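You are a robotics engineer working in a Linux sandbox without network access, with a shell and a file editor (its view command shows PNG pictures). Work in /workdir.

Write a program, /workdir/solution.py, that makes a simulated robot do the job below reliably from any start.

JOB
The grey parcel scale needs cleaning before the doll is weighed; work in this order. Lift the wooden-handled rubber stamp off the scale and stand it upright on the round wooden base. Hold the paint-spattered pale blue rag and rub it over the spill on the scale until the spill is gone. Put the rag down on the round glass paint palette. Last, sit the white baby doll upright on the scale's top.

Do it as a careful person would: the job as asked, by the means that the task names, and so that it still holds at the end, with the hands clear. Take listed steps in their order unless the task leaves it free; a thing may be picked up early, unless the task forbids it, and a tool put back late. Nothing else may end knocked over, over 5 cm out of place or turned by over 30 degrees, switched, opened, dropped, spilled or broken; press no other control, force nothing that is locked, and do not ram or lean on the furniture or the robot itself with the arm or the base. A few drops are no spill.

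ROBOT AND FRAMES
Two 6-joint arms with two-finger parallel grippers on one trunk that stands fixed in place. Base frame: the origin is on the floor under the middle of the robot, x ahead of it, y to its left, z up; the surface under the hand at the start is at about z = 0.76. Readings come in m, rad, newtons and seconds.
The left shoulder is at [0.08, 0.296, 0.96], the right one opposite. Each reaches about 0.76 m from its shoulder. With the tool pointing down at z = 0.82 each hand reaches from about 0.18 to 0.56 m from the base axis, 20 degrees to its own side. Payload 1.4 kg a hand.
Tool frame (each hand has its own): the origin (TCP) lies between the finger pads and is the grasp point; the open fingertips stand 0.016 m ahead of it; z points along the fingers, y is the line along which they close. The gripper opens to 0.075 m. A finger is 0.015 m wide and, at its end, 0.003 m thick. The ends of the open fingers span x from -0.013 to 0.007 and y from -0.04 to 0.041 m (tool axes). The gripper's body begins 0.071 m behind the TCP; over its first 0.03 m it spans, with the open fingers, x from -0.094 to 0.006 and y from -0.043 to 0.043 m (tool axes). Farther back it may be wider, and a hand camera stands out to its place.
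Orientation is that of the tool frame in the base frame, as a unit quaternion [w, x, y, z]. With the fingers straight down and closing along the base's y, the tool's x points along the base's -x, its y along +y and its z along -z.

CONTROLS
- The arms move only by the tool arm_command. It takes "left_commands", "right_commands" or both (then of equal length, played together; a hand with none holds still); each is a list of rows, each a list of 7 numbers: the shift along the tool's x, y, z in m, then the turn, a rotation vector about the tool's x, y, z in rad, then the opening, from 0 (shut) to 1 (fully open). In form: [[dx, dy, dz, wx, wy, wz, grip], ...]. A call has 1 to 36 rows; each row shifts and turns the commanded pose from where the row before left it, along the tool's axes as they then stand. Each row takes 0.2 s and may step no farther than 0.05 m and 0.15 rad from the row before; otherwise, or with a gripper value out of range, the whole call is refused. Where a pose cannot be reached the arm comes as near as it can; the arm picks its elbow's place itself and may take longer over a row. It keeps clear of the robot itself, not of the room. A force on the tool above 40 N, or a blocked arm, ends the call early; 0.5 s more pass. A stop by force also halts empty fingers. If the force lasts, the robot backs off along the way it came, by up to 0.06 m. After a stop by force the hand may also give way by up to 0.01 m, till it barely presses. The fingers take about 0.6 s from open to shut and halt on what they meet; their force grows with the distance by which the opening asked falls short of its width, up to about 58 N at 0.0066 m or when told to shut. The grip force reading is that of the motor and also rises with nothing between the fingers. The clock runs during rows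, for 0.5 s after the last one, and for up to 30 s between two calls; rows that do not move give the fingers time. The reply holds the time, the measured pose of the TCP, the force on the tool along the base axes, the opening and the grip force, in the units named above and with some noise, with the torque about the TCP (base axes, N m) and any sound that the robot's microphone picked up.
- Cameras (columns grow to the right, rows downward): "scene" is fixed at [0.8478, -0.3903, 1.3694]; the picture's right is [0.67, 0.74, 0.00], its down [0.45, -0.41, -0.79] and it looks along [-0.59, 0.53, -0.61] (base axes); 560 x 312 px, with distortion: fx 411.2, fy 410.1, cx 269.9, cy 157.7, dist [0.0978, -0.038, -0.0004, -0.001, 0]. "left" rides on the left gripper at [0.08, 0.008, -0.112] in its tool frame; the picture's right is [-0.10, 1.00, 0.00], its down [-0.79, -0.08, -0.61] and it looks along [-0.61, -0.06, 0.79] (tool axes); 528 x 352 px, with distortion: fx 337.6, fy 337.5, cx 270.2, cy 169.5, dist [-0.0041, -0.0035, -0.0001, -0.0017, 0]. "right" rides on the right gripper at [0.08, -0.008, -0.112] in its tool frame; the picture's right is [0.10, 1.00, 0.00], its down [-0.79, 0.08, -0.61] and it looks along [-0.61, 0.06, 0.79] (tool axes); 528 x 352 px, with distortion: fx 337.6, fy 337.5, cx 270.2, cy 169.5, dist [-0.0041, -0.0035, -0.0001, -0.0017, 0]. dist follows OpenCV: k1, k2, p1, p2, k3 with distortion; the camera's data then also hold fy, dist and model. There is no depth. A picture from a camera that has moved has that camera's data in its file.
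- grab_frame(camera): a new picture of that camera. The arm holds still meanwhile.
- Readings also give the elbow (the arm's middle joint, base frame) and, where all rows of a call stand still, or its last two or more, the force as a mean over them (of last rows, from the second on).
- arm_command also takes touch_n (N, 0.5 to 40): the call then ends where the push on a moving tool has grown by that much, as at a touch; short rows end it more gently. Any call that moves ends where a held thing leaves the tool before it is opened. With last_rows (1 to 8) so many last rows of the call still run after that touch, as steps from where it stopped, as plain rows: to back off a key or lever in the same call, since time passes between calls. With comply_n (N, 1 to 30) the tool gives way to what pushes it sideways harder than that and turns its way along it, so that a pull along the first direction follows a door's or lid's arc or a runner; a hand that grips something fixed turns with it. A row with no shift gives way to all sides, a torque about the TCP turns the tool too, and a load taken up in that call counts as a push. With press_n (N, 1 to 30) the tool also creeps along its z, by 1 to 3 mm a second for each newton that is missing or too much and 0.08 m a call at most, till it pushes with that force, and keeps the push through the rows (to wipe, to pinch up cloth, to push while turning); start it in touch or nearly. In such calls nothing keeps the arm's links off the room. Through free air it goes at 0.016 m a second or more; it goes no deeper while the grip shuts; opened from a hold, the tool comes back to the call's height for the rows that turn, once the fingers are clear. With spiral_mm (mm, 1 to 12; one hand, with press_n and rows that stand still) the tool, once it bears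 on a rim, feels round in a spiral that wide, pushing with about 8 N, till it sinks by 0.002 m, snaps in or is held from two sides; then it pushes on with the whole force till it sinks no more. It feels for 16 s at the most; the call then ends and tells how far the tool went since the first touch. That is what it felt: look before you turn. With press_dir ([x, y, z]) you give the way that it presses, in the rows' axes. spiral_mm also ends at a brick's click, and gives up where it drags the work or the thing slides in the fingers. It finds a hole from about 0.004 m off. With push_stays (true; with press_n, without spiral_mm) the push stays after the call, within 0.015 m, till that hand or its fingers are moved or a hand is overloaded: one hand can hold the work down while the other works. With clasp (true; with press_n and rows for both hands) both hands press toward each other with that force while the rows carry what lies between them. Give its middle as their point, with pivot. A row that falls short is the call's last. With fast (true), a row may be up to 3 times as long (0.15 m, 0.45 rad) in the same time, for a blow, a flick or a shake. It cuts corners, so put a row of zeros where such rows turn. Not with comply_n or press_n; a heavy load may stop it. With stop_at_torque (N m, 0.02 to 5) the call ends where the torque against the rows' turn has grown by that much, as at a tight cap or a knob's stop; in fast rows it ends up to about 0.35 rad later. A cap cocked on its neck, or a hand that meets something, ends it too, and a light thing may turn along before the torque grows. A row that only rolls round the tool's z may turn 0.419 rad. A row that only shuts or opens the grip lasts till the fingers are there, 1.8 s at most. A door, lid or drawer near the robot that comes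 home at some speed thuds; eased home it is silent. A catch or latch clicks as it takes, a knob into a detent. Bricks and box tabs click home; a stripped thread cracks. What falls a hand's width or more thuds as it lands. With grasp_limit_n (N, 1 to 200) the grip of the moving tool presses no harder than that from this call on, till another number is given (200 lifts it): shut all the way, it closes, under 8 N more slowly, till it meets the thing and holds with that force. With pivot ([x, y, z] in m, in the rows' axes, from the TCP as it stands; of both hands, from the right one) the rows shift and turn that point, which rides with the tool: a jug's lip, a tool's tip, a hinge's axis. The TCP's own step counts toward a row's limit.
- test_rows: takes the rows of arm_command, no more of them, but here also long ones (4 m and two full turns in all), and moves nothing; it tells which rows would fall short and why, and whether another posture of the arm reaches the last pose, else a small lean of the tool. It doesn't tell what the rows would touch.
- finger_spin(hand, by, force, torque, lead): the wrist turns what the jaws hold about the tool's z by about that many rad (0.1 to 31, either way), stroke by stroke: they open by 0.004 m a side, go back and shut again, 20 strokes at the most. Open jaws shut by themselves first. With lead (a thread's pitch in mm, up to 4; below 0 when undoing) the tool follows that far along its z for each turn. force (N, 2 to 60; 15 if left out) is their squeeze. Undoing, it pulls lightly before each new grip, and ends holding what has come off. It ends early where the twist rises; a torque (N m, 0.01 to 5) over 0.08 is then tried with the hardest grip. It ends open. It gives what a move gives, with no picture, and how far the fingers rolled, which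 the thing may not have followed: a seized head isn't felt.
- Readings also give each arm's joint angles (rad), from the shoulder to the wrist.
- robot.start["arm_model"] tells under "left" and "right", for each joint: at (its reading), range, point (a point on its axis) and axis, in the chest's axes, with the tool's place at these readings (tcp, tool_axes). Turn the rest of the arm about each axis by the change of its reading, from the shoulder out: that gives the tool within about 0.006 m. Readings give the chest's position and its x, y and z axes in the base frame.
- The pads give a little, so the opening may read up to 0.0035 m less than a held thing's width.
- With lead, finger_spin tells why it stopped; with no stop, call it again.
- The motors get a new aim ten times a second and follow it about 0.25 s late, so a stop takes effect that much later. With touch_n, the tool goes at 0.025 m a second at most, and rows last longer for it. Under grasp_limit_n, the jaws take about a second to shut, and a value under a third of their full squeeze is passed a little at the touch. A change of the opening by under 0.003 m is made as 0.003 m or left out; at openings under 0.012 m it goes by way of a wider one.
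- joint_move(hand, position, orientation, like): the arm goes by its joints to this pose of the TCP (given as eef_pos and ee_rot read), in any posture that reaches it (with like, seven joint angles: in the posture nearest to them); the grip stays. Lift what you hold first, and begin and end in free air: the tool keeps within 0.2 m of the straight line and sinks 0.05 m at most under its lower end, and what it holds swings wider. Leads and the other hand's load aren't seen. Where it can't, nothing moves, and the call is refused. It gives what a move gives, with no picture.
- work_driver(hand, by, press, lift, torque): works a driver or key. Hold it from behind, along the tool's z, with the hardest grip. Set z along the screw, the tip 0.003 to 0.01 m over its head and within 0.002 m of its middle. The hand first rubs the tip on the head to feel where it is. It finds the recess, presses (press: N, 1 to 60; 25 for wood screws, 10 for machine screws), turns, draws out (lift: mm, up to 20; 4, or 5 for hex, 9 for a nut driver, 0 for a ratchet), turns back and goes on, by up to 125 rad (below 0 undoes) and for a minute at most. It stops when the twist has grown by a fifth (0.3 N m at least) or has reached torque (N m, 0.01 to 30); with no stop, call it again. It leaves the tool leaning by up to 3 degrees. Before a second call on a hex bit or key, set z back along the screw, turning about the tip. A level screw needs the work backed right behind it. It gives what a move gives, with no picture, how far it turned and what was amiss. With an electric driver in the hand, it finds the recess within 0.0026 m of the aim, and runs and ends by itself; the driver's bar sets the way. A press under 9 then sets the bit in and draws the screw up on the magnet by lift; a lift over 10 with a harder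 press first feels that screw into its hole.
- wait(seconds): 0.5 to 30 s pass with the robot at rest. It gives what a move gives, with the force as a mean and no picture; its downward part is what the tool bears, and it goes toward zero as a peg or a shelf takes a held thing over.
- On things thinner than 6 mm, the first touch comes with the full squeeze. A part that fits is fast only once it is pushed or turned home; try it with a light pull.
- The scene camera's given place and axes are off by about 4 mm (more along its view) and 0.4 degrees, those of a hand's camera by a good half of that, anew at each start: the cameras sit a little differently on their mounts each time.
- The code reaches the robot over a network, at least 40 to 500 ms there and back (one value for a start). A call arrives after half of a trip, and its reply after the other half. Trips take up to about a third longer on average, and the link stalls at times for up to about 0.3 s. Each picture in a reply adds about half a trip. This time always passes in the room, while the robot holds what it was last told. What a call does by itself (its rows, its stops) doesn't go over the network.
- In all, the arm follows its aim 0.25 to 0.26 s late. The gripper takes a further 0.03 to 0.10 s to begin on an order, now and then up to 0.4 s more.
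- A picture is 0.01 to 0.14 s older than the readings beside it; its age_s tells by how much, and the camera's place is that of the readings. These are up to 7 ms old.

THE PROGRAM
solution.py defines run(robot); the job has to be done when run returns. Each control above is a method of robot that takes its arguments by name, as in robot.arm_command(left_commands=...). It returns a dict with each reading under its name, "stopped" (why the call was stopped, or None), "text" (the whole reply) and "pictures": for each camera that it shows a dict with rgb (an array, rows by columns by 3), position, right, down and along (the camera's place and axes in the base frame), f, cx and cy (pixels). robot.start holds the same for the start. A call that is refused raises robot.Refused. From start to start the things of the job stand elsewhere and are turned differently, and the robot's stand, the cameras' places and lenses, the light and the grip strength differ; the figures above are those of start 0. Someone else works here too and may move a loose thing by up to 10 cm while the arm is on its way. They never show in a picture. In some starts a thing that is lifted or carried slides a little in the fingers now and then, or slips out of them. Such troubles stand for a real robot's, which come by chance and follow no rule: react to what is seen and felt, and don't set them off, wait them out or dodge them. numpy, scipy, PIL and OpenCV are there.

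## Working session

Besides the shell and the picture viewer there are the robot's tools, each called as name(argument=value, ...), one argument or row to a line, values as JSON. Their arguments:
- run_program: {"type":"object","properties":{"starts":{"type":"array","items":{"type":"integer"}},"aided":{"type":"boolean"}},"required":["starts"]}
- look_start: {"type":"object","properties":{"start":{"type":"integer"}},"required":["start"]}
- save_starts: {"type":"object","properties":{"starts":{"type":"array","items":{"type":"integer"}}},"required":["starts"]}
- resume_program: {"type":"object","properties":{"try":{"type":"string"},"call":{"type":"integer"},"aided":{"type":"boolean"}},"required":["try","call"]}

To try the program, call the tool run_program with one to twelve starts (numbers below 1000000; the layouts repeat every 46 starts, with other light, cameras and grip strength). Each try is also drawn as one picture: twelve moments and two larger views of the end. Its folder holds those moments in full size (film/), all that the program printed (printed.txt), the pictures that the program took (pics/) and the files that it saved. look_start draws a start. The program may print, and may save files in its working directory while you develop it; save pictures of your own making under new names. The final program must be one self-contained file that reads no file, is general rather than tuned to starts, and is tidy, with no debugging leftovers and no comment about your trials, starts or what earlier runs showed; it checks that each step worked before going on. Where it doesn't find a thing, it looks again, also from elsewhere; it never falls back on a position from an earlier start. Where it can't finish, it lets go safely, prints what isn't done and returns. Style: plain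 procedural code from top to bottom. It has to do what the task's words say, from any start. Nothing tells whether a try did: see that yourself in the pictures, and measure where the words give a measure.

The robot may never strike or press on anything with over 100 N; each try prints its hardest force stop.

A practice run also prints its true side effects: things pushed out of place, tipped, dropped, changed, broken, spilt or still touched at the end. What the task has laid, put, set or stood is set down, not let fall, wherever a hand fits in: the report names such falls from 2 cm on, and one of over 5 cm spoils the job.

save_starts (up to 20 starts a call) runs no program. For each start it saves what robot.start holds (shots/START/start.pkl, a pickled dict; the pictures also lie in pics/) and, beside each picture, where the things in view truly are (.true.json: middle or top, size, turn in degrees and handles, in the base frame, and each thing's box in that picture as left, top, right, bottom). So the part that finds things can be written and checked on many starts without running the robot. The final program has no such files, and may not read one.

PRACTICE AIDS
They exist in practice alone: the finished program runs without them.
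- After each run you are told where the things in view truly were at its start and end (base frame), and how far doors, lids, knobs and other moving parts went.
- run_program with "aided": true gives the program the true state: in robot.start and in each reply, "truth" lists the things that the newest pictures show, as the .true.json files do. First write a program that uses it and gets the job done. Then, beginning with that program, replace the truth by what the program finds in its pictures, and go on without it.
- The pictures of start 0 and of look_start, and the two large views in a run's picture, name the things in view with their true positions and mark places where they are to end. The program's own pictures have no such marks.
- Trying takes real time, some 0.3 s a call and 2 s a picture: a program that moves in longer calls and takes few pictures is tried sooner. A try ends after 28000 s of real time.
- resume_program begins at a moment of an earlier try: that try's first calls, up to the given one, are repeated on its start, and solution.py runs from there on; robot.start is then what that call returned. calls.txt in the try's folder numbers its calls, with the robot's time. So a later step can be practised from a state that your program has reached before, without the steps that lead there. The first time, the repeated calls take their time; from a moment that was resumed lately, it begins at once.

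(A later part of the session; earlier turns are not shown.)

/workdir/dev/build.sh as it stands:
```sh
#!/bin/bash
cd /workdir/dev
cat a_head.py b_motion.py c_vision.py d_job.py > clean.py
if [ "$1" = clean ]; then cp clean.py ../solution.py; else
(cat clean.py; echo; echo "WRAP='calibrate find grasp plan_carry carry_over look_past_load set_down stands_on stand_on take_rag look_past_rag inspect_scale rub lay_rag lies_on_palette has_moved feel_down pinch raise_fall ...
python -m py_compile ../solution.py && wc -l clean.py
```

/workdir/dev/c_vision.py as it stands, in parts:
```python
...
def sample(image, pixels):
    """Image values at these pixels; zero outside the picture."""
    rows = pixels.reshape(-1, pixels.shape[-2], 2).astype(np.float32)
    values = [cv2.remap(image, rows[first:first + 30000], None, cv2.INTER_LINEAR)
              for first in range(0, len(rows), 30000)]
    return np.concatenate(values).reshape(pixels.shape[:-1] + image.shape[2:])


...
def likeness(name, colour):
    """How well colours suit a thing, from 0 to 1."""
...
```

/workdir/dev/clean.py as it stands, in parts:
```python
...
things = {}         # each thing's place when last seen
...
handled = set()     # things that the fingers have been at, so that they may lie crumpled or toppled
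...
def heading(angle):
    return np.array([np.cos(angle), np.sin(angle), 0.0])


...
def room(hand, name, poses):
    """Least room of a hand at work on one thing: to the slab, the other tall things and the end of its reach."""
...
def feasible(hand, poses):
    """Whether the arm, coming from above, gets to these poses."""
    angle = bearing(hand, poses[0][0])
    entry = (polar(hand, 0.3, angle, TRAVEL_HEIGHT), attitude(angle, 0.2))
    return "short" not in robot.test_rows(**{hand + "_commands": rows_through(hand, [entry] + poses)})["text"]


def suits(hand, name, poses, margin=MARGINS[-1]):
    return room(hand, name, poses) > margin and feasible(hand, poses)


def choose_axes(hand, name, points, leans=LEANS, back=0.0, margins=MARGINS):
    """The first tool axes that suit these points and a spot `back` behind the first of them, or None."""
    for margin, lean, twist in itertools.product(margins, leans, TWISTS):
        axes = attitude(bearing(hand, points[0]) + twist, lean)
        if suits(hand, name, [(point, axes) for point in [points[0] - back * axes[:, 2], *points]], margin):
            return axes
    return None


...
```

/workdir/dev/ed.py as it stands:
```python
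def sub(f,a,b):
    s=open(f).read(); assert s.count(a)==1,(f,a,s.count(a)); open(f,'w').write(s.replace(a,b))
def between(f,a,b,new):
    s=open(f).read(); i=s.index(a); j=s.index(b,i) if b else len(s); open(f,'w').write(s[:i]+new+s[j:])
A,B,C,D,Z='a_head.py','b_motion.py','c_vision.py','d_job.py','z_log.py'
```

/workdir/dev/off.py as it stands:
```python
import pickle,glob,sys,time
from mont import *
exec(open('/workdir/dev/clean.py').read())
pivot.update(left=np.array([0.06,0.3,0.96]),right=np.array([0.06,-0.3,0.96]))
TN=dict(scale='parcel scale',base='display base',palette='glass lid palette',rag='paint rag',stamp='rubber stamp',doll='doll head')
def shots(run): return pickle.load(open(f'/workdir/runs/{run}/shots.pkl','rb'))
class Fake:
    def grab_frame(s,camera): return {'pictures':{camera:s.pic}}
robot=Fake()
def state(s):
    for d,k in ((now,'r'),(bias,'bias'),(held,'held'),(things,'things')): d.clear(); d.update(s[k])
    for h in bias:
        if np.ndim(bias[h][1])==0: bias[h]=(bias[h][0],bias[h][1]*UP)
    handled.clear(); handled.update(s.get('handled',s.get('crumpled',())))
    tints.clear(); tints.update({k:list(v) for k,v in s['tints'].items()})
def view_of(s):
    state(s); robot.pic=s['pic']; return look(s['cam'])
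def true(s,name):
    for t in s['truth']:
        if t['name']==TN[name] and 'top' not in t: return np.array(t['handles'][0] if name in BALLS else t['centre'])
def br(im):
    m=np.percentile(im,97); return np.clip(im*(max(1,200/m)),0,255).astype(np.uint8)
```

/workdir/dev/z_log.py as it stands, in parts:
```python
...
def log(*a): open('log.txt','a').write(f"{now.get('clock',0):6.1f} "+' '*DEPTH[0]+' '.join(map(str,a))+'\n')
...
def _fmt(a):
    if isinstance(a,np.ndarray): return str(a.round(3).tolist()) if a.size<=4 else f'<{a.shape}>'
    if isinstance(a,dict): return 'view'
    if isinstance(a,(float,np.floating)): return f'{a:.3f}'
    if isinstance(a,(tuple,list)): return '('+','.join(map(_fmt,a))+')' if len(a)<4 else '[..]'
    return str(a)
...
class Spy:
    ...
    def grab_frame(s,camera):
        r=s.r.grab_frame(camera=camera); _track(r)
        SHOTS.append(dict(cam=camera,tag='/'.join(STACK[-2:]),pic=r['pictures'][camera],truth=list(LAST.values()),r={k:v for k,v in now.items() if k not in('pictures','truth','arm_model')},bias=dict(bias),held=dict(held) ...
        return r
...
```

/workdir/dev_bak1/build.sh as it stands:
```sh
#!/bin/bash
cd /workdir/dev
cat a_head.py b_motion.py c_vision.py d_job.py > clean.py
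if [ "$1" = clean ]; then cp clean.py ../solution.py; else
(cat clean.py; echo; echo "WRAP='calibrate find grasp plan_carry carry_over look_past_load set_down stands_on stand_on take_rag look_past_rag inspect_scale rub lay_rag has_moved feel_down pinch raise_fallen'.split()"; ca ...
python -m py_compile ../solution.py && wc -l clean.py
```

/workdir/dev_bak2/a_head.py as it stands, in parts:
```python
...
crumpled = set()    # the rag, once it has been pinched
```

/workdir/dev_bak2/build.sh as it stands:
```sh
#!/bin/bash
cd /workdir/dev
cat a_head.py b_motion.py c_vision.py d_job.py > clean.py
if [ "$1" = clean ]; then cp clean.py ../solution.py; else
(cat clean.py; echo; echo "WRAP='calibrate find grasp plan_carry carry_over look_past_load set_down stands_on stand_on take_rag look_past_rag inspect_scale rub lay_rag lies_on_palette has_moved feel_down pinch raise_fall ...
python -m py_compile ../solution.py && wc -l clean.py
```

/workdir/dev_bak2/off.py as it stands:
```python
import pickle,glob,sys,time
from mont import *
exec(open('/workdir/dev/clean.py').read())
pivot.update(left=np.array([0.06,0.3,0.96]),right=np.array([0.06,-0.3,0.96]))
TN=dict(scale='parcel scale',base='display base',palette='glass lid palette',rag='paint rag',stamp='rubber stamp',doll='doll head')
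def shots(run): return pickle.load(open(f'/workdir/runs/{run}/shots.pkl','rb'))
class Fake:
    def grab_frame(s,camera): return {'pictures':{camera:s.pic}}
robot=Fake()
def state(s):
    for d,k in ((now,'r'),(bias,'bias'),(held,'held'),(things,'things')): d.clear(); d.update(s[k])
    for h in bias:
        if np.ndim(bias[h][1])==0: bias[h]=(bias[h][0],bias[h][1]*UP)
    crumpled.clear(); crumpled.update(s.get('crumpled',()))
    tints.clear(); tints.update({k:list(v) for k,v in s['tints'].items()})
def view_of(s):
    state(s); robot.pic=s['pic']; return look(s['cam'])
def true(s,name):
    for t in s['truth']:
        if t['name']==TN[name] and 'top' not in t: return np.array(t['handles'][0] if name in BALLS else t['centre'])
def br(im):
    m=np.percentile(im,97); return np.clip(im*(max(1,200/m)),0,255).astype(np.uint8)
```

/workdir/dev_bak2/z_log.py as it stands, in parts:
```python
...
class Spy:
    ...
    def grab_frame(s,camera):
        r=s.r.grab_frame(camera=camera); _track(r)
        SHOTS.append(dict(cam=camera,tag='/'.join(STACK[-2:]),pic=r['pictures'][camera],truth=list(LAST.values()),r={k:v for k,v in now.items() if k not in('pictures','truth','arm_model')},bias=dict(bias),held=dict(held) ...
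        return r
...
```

```bash
cd /workdir/runs; cut -c1-200 025_start2398/log.txt | grep -v "spot scale\|spot palette" | sed -n 18,75p
```

```text
  28.8  > find base right
  31.6   spot base #5 right [0.472, -0.1, 0.774, -0.109] r [0.85] other 0.07 shift [-15  -3   2] err [-24  -7   8] 0.3s
  31.6  < find view 
  31.6  > find stamp right
  34.0   spot stamp #6 right [0.321, 0.119, 0.837, -0.0] r [0.96] other 0.47 shift [36  2 -2] err [-13   2  -2] 0.8s
  34.0  < find view 
  34.0  > plan_carry right stamp base
  34.0  < plan_carry (0.384,<(3, 3)>) tcp [0.225, 0.013, 0.966] op 0.075 0.0 Fz -1.6
  34.0  > grasp right stamp <(3, 3)>
  37.3   spot stamp #7 right [0.32, 0.121, 0.833, 0.0] r [0.97] other None shift [ 0  3 -4] err [-14   4  -6] 0.6s
  40.7   spot stamp #8 right [0.316, 0.119, 0.837, 0.0] r [1.02] other None shift [-5 -2  4] err [-18   2  -2] 0.7s
  43.4   spot stamp #9 right [0.316, 0.12, 0.837, -0.0] r [1.02] other None shift [1 1 0] err [-18   3  -2] 0.6s
  46.5   spot stamp #10 right [0.315, 0.119, 0.838, -0.0] r [0.95] other None shift [-2 -1  0] err [-19   2  -1] 0.7s
  50.1  < grasp True tcp [0.315, 0.119, 0.834] op 0.0296 29.7 Fz 0.7 rubber stamp:[0.335, 0.116, 0.817] tilt 0 baby doll:[0.277, -0.239, 0.795] tilt 0
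  50.1  > carry_over right base 0.384 [-0.006, 0.0, -0.003]
  57.2   STOP right stamp None [] [0.374, 0.043, 0.867] 0.0747
  59.4   DROP stamp (array([0.41 , 0.018, 0.821]), array([0.41 , 0.018, 0.799]), 0)
  59.4  < carry_over False tcp [0.374, 0.043, 0.867] op 0.0747 0.1 Fz 1.8 rubber stamp:[0.41, 0.018, 0.799] tilt 0 baby doll:[0.277, -0.239, 0.795] tilt 0
  59.4  > stands_on right stamp base 0.025
  59.4   > find base right
  63.5    spot base #12 right [0.473, -0.102, 0.774, -0.1] r [0.86] other 0.22 shift [ 1 -2  0] err [-23  -9   8] 0.2s
  63.5   < find view 
  63.5   MISS stamp #12 right  r [0] other 0.3 shift None err None 0.6s
  63.5  < stands_on False tcp [0.368, -0.149, 0.983] op 0.0747 0.1 Fz -3.7
  63.5  > find base right
  65.5   spot base #13 right [0.473, -0.103, 0.775, -0.108] r [0.86] other 0.25 shift [ 0 -1  0] err [-23 -10   9] 0.3s
  65.5  < find view 
  65.5  > find stamp right
  67.5   spot stamp #14 right [0.398, 0.021, 0.813, 0.0] r [0.99] other 0.82 shift [ 27 -20 -25] err [-12   3  -8] 0.7s
  67.5  < find view 
  67.5  > plan_carry right stamp base
  67.5  < plan_carry (0.279,<(3, 3)>) tcp [0.295, -0.045, 0.97] op 0.0747 0.0 Fz 2.5
  67.5  > grasp right stamp <(3, 3)>
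  71.2   spot stamp #15 right [0.394, 0.019, 0.815, -0.0] r [0.99] other None shift [-3 -1  2] err [-16   1  -6] 1.0s
  73.9   spot stamp #16 right [0.392, 0.018, 0.819, 0.0] r [0.99] other None shift [-3 -2  4] err [-18   0  -2] 1.4s
  76.7   spot stamp #17 right [0.389, 0.017, 0.819, 0.0] r [0.99] other None shift [-2  0  1] err [-21  -1  -2] 1.5s
  80.7  < grasp True tcp [0.389, 0.015, 0.813] op 0.0295 25.7 Fz 1.6 rubber stamp:[0.411, 0.016, 0.799] tilt 0 baby doll:[0.277, -0.239, 0.795] tilt 0
  80.7  > carry_over right base 0.279 [-0.008, -0.006, 0.0]
  83.2   > look_past_load right base 0.279 0.861
  85.0    spot base #18 right [0.469, -0.101, 0.782, -0.406] r [0.87] other 0.38 shift [-3  2  7] err [-27  -8  16] 0.3s
  85.0   < look_past_load True tcp [0.327, -0.061, 0.867] op 0.0295 26.0 Fz -0.1
  88.8   > has_moved base
  88.8    spot base #19 scene [0.482, -0.095, 0.772, 0.023] r [0.59] other 0.06 shift [10  7 -3] err [-14  -2   6] 0.2s
  88.8   < has_moved False 
  88.8  < carry_over True tcp [0.463, -0.104, 0.862] op 0.0295 25.2 Fz -1.7 rubber stamp:[0.487, -0.102, 0.849] tilt 1 baby doll:[0.277, -0.239, 0.795] tilt 0
  88.8  > set_down right
  88.8   > feel_down right 0.775
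 101.5   < feel_down True tcp [0.468, -0.104, 0.824] op 0.0295 26.0 Fz 6.2
 105.1  < set_down None tcp [0.446, -0.115, 0.882] op 0.0749 0.0 Fz -1.7 rubber stamp:[0.492, -0.103, 0.811] tilt 0 baby doll:[0.277, -0.239, 0.795] tilt 0
 105.1  > stands_on right stamp base 0.025
 105.1   > find base right
 107.6    spot base #20 right [0.474, -0.102, 0.775, 0.026] r [0.69] other 0.02 shift [1 1 0] err [-22  -9   9] 0.2s
 107.6   < find view 
 107.6   spot stamp #20 right [0.473, -0.108, 0.831, 0.0] r [0.98] other 0.81 shift [ 6 -3  7] err [-19  -5  -2] 0.8s
 107.6  < stands_on True tcp [0.375, -0.15, 0.981] op 0.0749 0.0 Fz 0.4
 107.6 < stand_on True tcp [0.375, -0.15, 0.981] op 0.0749 0.0 Fz 0.4
 111.5 FINAL stamp True (array([ 0.492, -0.103,  0.833]), array([ 0.492, -0.103,  0.811]), 0)
 111.5 > stand_on right doll scale 0.035
```

```bash
cd /workdir/runs; cut -c1-190 025_start2398/log.txt | grep -v "spot scale\|spot palette\|spot base\| find \|has_moved" | awk '/stand_on right doll/{f=1} f' | sed -n 10,75p
```

```text
 132.5  < grasp True tcp [0.249, -0.238, 0.851] op 0.054 28.4 Fz 0.3 rubber stamp:[0.492, -0.103, 0.811] tilt 0 baby doll:[0.277, -0.238, 0.795] tilt 0
 132.5  > carry_over right scale 0.384 [-0.002, 0.005, -0.01]
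 140.7   STOP right doll None [] [0.27, -0.082, 0.896] 0.0749
 142.8   DROP doll (array([ 0.343, -0.042,  0.795]), array([ 0.293, -0.082,  0.785]), 83)
 142.8  < carry_over False tcp [0.27, -0.082, 0.896] op 0.0749 0.0 Fz -0.7 rubber stamp:[0.492, -0.103, 0.811] tilt 0 baby doll:[0.293, -0.082, 0.785] tilt 83
 142.8  > stands_on right doll scale 0.035
 145.8   MISS doll #29 right  r [0] other 0.32 shift None err None 0.9s
 145.8  < stands_on False tcp [0.214, 0.012, 0.969] op 0.0749 0.2 Fz 1.3
 150.7   spot doll #31 right [0.335, -0.04, 0.785, 3.665] r [0.74] other 0.37 shift [ 68  47 -71] err [ -8   2 -10] 1.1s
 152.8   spot doll #32 right [0.331, -0.042, 0.786, 3.927] r [0.92] other 0.45 shift [-4 -2  1] err [-12   0  -9] 0.8s
 152.8  > raise_fallen doll
 156.9   > plan_raise doll
 156.9   < plan_raise (left,<(3, 3)>,([0.283, 0.118, 0.908],<(3, 3)>)) 
 156.9   > grasp left doll <(3, 3)>
 164.3    spot doll #33 left [0.326, -0.052, 0.796, 3.491] r [0.79] other 0.65 shift [-5 -9 10] err [-17 -10   1] 1.7s
 167.3    spot doll #34 left [0.328, -0.048, 0.8, 3.927] r [0.73] other None shift [2 3 4] err [-15  -6   5] 1.5s
 171.4    spot doll #35 left [0.33, -0.047, 0.801, 3.84] r [0.73] other None shift [2 1 1] err [-13  -5   6] 1.4s
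 175.5    spot doll #36 left [0.316, -0.058, 0.792, 3.665] r [0.64] other None shift [-13 -11  -9] err [-28 -15  -3] 1.0s
 177.9    spot doll #37 left [0.32, -0.055, 0.795, 4.014] r [0.61] other None shift [4 3 3] err [-24 -12   0] 1.0s
 180.8    spot doll #38 left [0.328, -0.048, 0.8, 4.102] r [0.68] other None shift [8 7 5] err [-16  -5   5] 1.3s
 183.9   < grasp True tcp [0.321, -0.056, 0.791] op 0.0528 28.5 Fz -0.7 rubber stamp:[0.492, -0.103, 0.811] tilt 0 baby doll:[0.293, -0.083, 0.785] tilt 83
 189.8   > set_down left
 190.8    > feel_down left 0.788
 221.9    < feel_down True tcp [0.322, -0.028, 0.791] op 0.0526 28.3 Fz 7.0
 224.7   < set_down None tcp [0.327, -0.034, 0.798] op 0.0745 0.0 Fz -0.2 rubber stamp:[0.492, -0.103, 0.811] tilt 0 baby doll:[0.284, -0.034, 0.787] tilt 85
 233.5  < raise_fallen True 
 239.9   MISS doll #40 right  r [0] other 0.68 shift None err None 0.9s
 242.1   MISS doll #41 right  r [0] other 0.45 shift None err None 1.0s
 244.7   MISS doll #42 right  r [0] other 0.39 shift None err None 0.9s
 247.8   MISS doll #43 right  r [0] other 0.45 shift None err None 1.1s
 250.5   MISS doll #44 right  r [0] other 0.44 shift None err None 1.4s
 253.9   MISS doll #45 right  r [0] other 0.37 shift None err None 1.0s
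 257.0   MISS doll #46 right  r [0] other 0.56 shift None err None 0.9s
 259.4   MISS doll #47 right  r [0] other 0.3 shift None err None 0.9s
 261.9   MISS doll #48 right  r [0] other 0.45 shift None err None 0.9s
 265.5   MISS doll #49 right  r [0] other 0.39 shift None err None 0.9s
 267.9   MISS doll #50 right  r [0] other 0.34 shift None err None 0.8s
 270.5   MISS doll #51 right  r [0] other 0.4 shift None err None 0.9s
 276.1   MISS doll #52 left  r [0] other 0.34 shift None err None 0.9s
 278.9   MISS doll #53 left  r [0] other 0.19 shift None err None 1.0s
 281.5   spot doll #54 left [0.338, -0.027, 0.786, 3.665] r [0.92] other 0.38 shift None err [-8 -8 -8] 1.0s
 284.0   spot doll #55 left [0.34, -0.028, 0.785, 3.491] r [0.92] other 0.53 shift [ 3 -1  0] err [-6 -9 -9] 0.7s
 288.5  > raise_fallen doll
 288.5   > plan_raise doll
 288.5   < plan_raise (right,<(3, 3)>,([0.284, 0.117, 0.908],<(3, 3)>)) 
 288.5   > grasp right doll <(3, 3)>
 293.6    spot doll #56 right [0.325, -0.023, 0.794, 1.396] r [0.56] other None shift [-15   5   9] err [-21  -4   0] 1.3s
 296.4    MISS doll #57 right  r [0] other 0.39 shift None err None 1.4s
 296.4   < grasp False tcp [0.322, -0.025, 0.843] op 0.0749 0.0 Fz 0.7 rubber stamp:[0.492, -0.103, 0.811] tilt 0 baby doll:[0.284, -0.034, 0.787] tilt 85
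 305.3  < raise_fallen True 
 311.5   MISS doll #59 right  r [0] other 0.67 shift None err None 0.8s
 313.6   MISS doll #60 right  r [0] other 0.46 shift None err None 1.5s
 316.5   MISS doll #61 right  r [0] other 0.37 shift None err None 0.9s
 319.5   MISS doll #62 right  r [0] other 0.44 shift None err None 1.0s
 322.3   MISS doll #63 right  r [0] other 0.41 shift None err None 1.0s
 325.5   MISS doll #64 right  r [0] other 0.37 shift None err None 0.9s
 328.3   MISS doll #65 right  r [0] other 0.49 shift None err None 0.9s
 330.8   MISS doll #66 right  r [0] other 0.3 shift None err None 0.9s
 333.4   MISS doll #67 right  r [0] other 0.4 shift None err None 0.9s
 337.0   MISS doll #68 right  r [0] other 0.37 shift None err None 1.1s
 339.4   MISS doll #69 right  r [0] other 0.34 shift None err None 0.9s
 341.9   MISS doll #70 right  r [0] other 0.34 shift None err None 0.9s
 347.6   MISS doll #71 left  r [0] other 0.34 shift None err None 0.9s
 350.4   MISS doll #72 left  r [0] other 0.36 shift None err None 0.9s
 353.0   spot doll #73 left [0.338, -0.027, 0.785, 3.665] r [0.92] other 0.37 shift None err [-8 -8 -9] 0.9s
 355.5   spot doll #74 left [0.337, -0.025, 0.792, 3.316] r [0.87] other 0.49 shift [-1  2  7] err [-9 -6 -2] 0.7s
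```

```bash
cd /workdir; mkdir -p dev_bak3 && cp dev/[a-d]_*.py dev/z_log.py dev/build.sh dev_bak3/; for f in a_head b_motion c_vision d_job; do diff dev_bak2/$f.py dev/$f.py; done
```

```text
5c5,6
< A thing's place is (x, y, z, yaw): that of its top, or of the stamp's knob or the doll's head.
---
> A thing's place is (x, y, z, yaw): that of its top, or of the stamp's knob or the doll's head;
> if one of these two has toppled, yaw is the heading from there to the rest of it.
11a13
> from scipy.ndimage import gaussian_filter1d
16a19
> OTHER = {"left": "right", "right": "left"}
65c68
< crumpled = set()    # the rag, once it has been pinched
---
> handled = set()     # things that the fingers have been at, so that they may lie crumpled or toppled
54a55,58
> def is_toppled(name, place):
>     return name in BALLS and place[2] < TABLE + STANDS[name] - 0.018
> 
> 
211a216,219
> def suits(hand, name, poses, margin=MARGINS[-1]):
>     return room(hand, name, poses) > margin and feasible(hand, poses)
> 
> 
216,217c224
<         poses = [(point, axes) for point in [points[0] - back * axes[:, 2], *points]]
<         if room(hand, name, poses) > margin and feasible(hand, poses):
---
>         if suits(hand, name, [(point, axes) for point in [points[0] - back * axes[:, 2], *points]], margin):
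149c149
< def ball_outline(name, middles, eye):
---
> def ball_outline(name, middles, eye, neck):
158c158
<     return middles[..., None, :] + normals * radius[..., None], normals, normals[..., 2] > -NECKS[name]
---
>     return middles[..., None, :] + normals * radius[..., None], normals, normals @ neck < NECKS[name]
163c163
<         return ball_outline(name, place[:3], eye)
---
>         return ball_outline(name, place[:3], eye, heading(place[3]) if is_toppled(name, place) else -UP)
209a210,219
> def body_heading(view, name, ball):
>     """The heading from a toppled knob or head to the rest of the thing."""
>     across, down = slopes(view["colour"], 1.5)
>     shading = cv2.blur(ramp(np.sqrt((across ** 2 + down ** 2).sum(2)), 0.004, 0.015), (9, 9))
>     angles = np.arange(72) * np.pi / 36
>     rays = np.array([ball + np.outer(np.linspace(1.2, 3.2, 12) * BALLS[name], heading(angle)) for angle in angles])
>     scores = sample(likeness(name, view["colour"]) * shading * view["clear"], project(view, rays)).mean(1)
>     return angles[gaussian_filter1d(scores, 3, mode="wrap").argmax()]
> 
> 
212c222
<     level = grid(at_height(middle, STANDS[name]), half, BALLS[name] / 7)
---
>     level = grid(at_height(middle, 0.0), half, BALLS[name] / 7)
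214c224,225
<     suits = likeness(name, view["colour"]) * view["clear"]
---
>     filled = likeness(name, view["colour"]) * view["clear"]
>     heights = [STANDS[name], BALLS[name] + 0.004] if name in handled else [STANDS[name]]
216,217c227,228
<     for lift in (-0.008, 0.0, 0.008) if view["hand"] else (0.0,):
<         cells = level + lift * UP
---
>     for height, lift in itertools.product(heights, (-0.008, 0.0, 0.008) if view["hand"] else (0.0,)):
>         cells, upright = level + (height + lift) * UP, height == STANDS[name]
219c230
<         likely = sample(cv2.blur(suits, (15, 15)), middles) > 0.25
---
>         likely = sample(cv2.blur(filled, (15, 15)), middles) > 0.25
222c233
<         points, _, free = ball_outline(name, cells[likely], view["eye"])
---
>         points, _, free = ball_outline(name, cells[likely], view["eye"], -UP * upright)
228,229c239,241
<         scores[likely] = (evidence * free).sum(-1) / free.sum(-1) * sample(suits, pixels - 0.3 * outward).mean(-1)
<         guesses += [(scores[at], np.append(cells[at], 0.0)) for at in peaks(scores, 3, 7)]
---
>         scores[likely] = (evidence * free).sum(-1) / free.sum(-1) * sample(filled, pixels - 0.3 * outward).mean(-1)
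>         guesses += [(scores[at], np.append(cells[at], 0.0 if upright else body_heading(view, name, cells[at])))
>                     for at in peaks(scores, 3, 7)]
327c339
<     heap = locate_heap(view, middle, half) if name in crumpled else None
---
>     heap = locate_heap(view, middle, half) if name == "rag" and name in handled else None
342c354
<         merit = (rating(tilted(view, tilt), name, place) + 0.5 * score
---
>         merit = (rating(tilted(view, tilt), name, place) + 0.5 * score - 0.15 * is_toppled(name, place)
24c24
<         if not spot(view, name):
---
>         if not spot(view, name, last if name in handled else None):
100c100,101
<     for back, tolerance in ((0.095, 0.02), (0.05, 0.006), (-0.002, 0.0035)):
---
>     low = name == "stamp" and is_toppled(name, things[name])
>     for back, tolerance in ((0.095, 0.02), (0.05, 0.006), (0.005 if low else -0.002, 0.0035)):
108c109
<             seen = arrived and spot(look(hand), name)
---
>             seen = arrived and spot(look(hand), name, half=0.13 if back > 0.01 else 0.015)
110c111
<             if not arrived or off > 0.035 or (back > 0 and not seen):
---
>             if not arrived or off > 0.035 or (back == 0.05 and not seen):
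113a115
>     handled.add(name)
135c137
<     feel_down(hand, TABLE + STANDS[name] - 0.02)
---
>     feel_down(hand, TABLE + BALLS[name])
163c165
<         if room(hand, name, [stop]) > 0.01 and feasible(hand, [stop]):
---
>         if suits(hand, name, [stop], 0.01):
192a195,237
> def plan_raise(name):
>     """A hand, its axes for taking a toppled thing, and its pose for putting that down; or None.
> 
>     There the thing is to hang upright or, where no hand can tip so far, to lie a better way round."""
>     ball, toward, length = things[name][:3], things[name][3], 0.8 * STANDS[name]
>     rise = ball[2] - BALLS[name] - floor(ball + length * heading(toward))
>     level = np.cross(UP, heading(toward))
>     hands = sorted(HANDS, key=lambda hand: flat(ball - pivot[hand]))
>     ways = [(np.arccos(ramp(rise, 0, length)), 0.6), (0, 0), (0, -0.3), (0, 0.3), (0, -0.6), (0, 0.6)]
>     for (tip, lean), hand, flip in itertools.product(ways, hands, (0, np.pi)):
>         first = turn(-lean * level) @ attitude(toward + flip, 0.0)
>         if not suits(hand, name, [(ball + shift, first) for shift in (-0.09 * first[:, 2], 0, length * UP)]):
>             continue
>         twist = np.angle(np.exp(1j * (toward + flip - bearing(hand, ball))))
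>         asides = sorted((1.9, 0.9, 0.0, -0.9, -1.9), key=lambda aside: abs(aside - twist))
>         for place, aside in itertools.product((seat("scale"), ball), asides):
>             goal = at_height(place, TOPS["scale"] + 0.03 + STANDS[name])
>             last = turn([0, 0, bearing(hand, goal) + aside - toward - flip]) @ turn(tip * level) @ first
>             if (tip or np.cos(aside + flip) > 0) and suits(hand, name, [(goal, last), (goal - 0.04 * UP, last)]):
>                 return hand, first, (goal, last)
>     return None
> 
> 
> def raise_fallen(name):
>     """Take a toppled thing by its knob or head and stand it up.  Returns whether there was a way to try."""
>     plan = all(park(hand) for hand in HANDS) and plan_raise(name)
>     if not plan:
>         return False
>     hand, first, (goal, last) = plan
>     if grasp(hand, name, first) and move(hand, at_height(pose(hand)[0], goal[2]), step=0.01):
>         carry_to(hand, goal, last, within=0.01)
>     if hand in held:
>         set_down(hand)
>     else:
>         let_go(hand)
>     return park(hand)
> 
> 
> def find_with_either(name, hand):
>     """Find a thing with this hand's camera or else, from another side, with the other's."""
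>     return find(name, hand) or (park(hand) and find(name, OTHER[hand]) and park(OTHER[hand]))
> 
> 
196c241,243
<     return bool(view) and spot(view, name, seat(target), 0.06) and flat(things[name][:3] - seat(target)) < tolerance
---
>     if not (view and spot(view, name, seat(target), 0.06)):
>         return False
>     return flat(things[name][:3] - seat(target)) < tolerance and not is_toppled(name, things[name])
201,202c248,249
<     for _ in range(6):
<         if not (find(target, hand) and find(name, hand)):
---
>     for _ in range(8):
>         if held or not (find(target, hand) and find_with_either(name, hand)):
203a251,254
>         if is_toppled(name, things[name]):
>             if not raise_fallen(name):
>                 return False
>             continue
219,220d269
<         if hand in held:
<             return False
231c280
<         rag, lies_flat = things["rag"], "rag" not in crumpled
---
>         rag, lies_flat = things["rag"], "rag" not in handled
245c294
<         crumpled.add("rag")
---
>         handled.add("rag")
388c437
<     for record in (now, held, bias, tints, things, overview, crumpled):
---
>     for record in (now, held, bias, tints, things, overview, handled):
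```

```bash
cd /workdir; cp dev_bak2/[a-d]_*.py dev/; cd dev; cat > /tmp/e.py <<'EOF'
exec(open('ed.py').read())
sub(B,'''def choose_axes(hand''','''def suits(hand, name, poses, margin):
    return room(hand, name, poses) > margin and feasible(hand, poses)


def choose_axes(hand''')
sub(B,'''        poses = [(point, axes) for point in [points[0] - back * axes[:, 2], *points]]
        if room(hand, name, poses) > margin and feasible(hand, poses):
''','''        if suits(hand, name, [(point, axes) for point in [points[0] - back * axes[:, 2], *points]], margin):
''')
sub(D,"if room(hand, name, [stop]) > 0.01 and feasible(hand, [stop]):","if suits(hand, name, [stop], 0.01):")
sub(C,'''    suits = likeness(name, view["colour"]) * view["clear"]''','''    filled = likeness(name, view["colour"]) * view["clear"]''')
sub(C,"cv2.blur(suits, (15, 15))","cv2.blur(filled, (15, 15))")
sub(C,"sample(suits, pixels - 0.3 * outward)","sample(filled, pixels - 0.3 * outward)")
sub(Z,"handled=set(handled)","crumpled=set(crumpled)")
sub('off.py',"handled.clear(); handled.update(s.get('handled',s.get('crumpled',())))","crumpled.clear(); crumpled.update(set(s.get('handled',s.get('crumpled',())))&{'rag'})")
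EOF
python /tmp/e.py; cat > f_mv.py <<'EOF'

RNG=[None]; USED=set()
def wrong(name,tag,size=None):
    if (name,tag) in USED: return
    USED.add((name,tag)); rng=RNG[0]
    if rng.random()<0.35: return
    for _ in range(50):
        d=(size or rng.uniform(0.04,0.1))*heading(rng.uniform(0,6.28))
        p=things[name][:3]+d
        if p[0]>0.22 and p[0]<0.66: break
    for rec in (things,overview):
        if name in rec: rec[name]=rec[name]+np.append(d,0)
    log('WRONG',name,tag,_fmt(d))
_g=grasp
def grasp(hand,name,axes):
    wrong(name,'grasp',0.05 if name=='stamp' else None); return _g(hand,name,axes)
_lpl=look_past_load
def look_past_load(hand,target,lean,height):
    first=RNG[0].random()<0.5
    if first: wrong(target,'carry')
    r=_lpl(hand,target,lean,height)
    wrong(target,'carry'); return r
_lpr=look_past_rag
def look_past_rag(hand,target,beyond=0.0):
    first=RNG[0].random()<0.5
    if first: wrong(target,'rag')
    r=_lpr(hand,target,beyond)
    wrong(target,'rag'); return r
_ca=choose_axes
def choose_axes(hand,name,*a,**k):
    return _ca(hand,name,*a,**k)
_f=find
def find(name,hand):
    if name=='rag' and RNG[0].random()<0.5: wrong('rag','take')
    r=_f(name,hand)
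    if name=='rag' and r: wrong('rag','take')
    return r
_r2=_run
def job(r):
    USED.clear(); RNG[0]=np.random.default_rng(int(abs(r.start['pictures']['scene']['position'][0])*1e4))
    _r2(r)
_run=job
EOF
./build.sh f_mv.py; sed -n 185,225p d_job.py
```

```text
1064 clean.py
            axes = choose_axes(hand, name, [goal, goal - 0.025 * UP], [lean + 0.06, lean + 0.12], 0.04)
        if axes is None or not carry_to(hand, goal, axes, within=0.004):
            return False
        if not has_moved(target):
            return True
    return False


def stands_on(hand, name, target, tolerance):
    """Whether the hand's camera sees the knob or head at its standing height over the target's middle."""
    view = find(target, hand)
    return bool(view) and spot(view, name, seat(target), 0.06) and flat(things[name][:3] - seat(target)) < tolerance


def stand_on(hand, name, target, tolerance):
    """Stand the stamp or the doll upright on its target."""
    for _ in range(6):
        if not (find(target, hand) and find(name, hand)):
            return False
        seen = things[name][:3]
        lean, axes = plan_carry(hand, name, target)
        if axes is None:
            return False
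        if not grasp(hand, name, axes):
            let_go(hand)
            continue
        origin = pose(hand)
        offset = (origin[0] - seen) * (flat(origin[0] - seen) < 0.03)
        if not carry_over(hand, target, lean, offset) and hand in held:
            carry_to(hand, at_height(origin[0], pose(hand)[0][2]), origin[1], within=0.005)
        if hand in held:
            set_down(hand)
        if hand not in held and stands_on(hand, name, target, tolerance):
            return True
        if hand in held:
            return False
    return False


# ---------------------------------------------------------------- the rag
```

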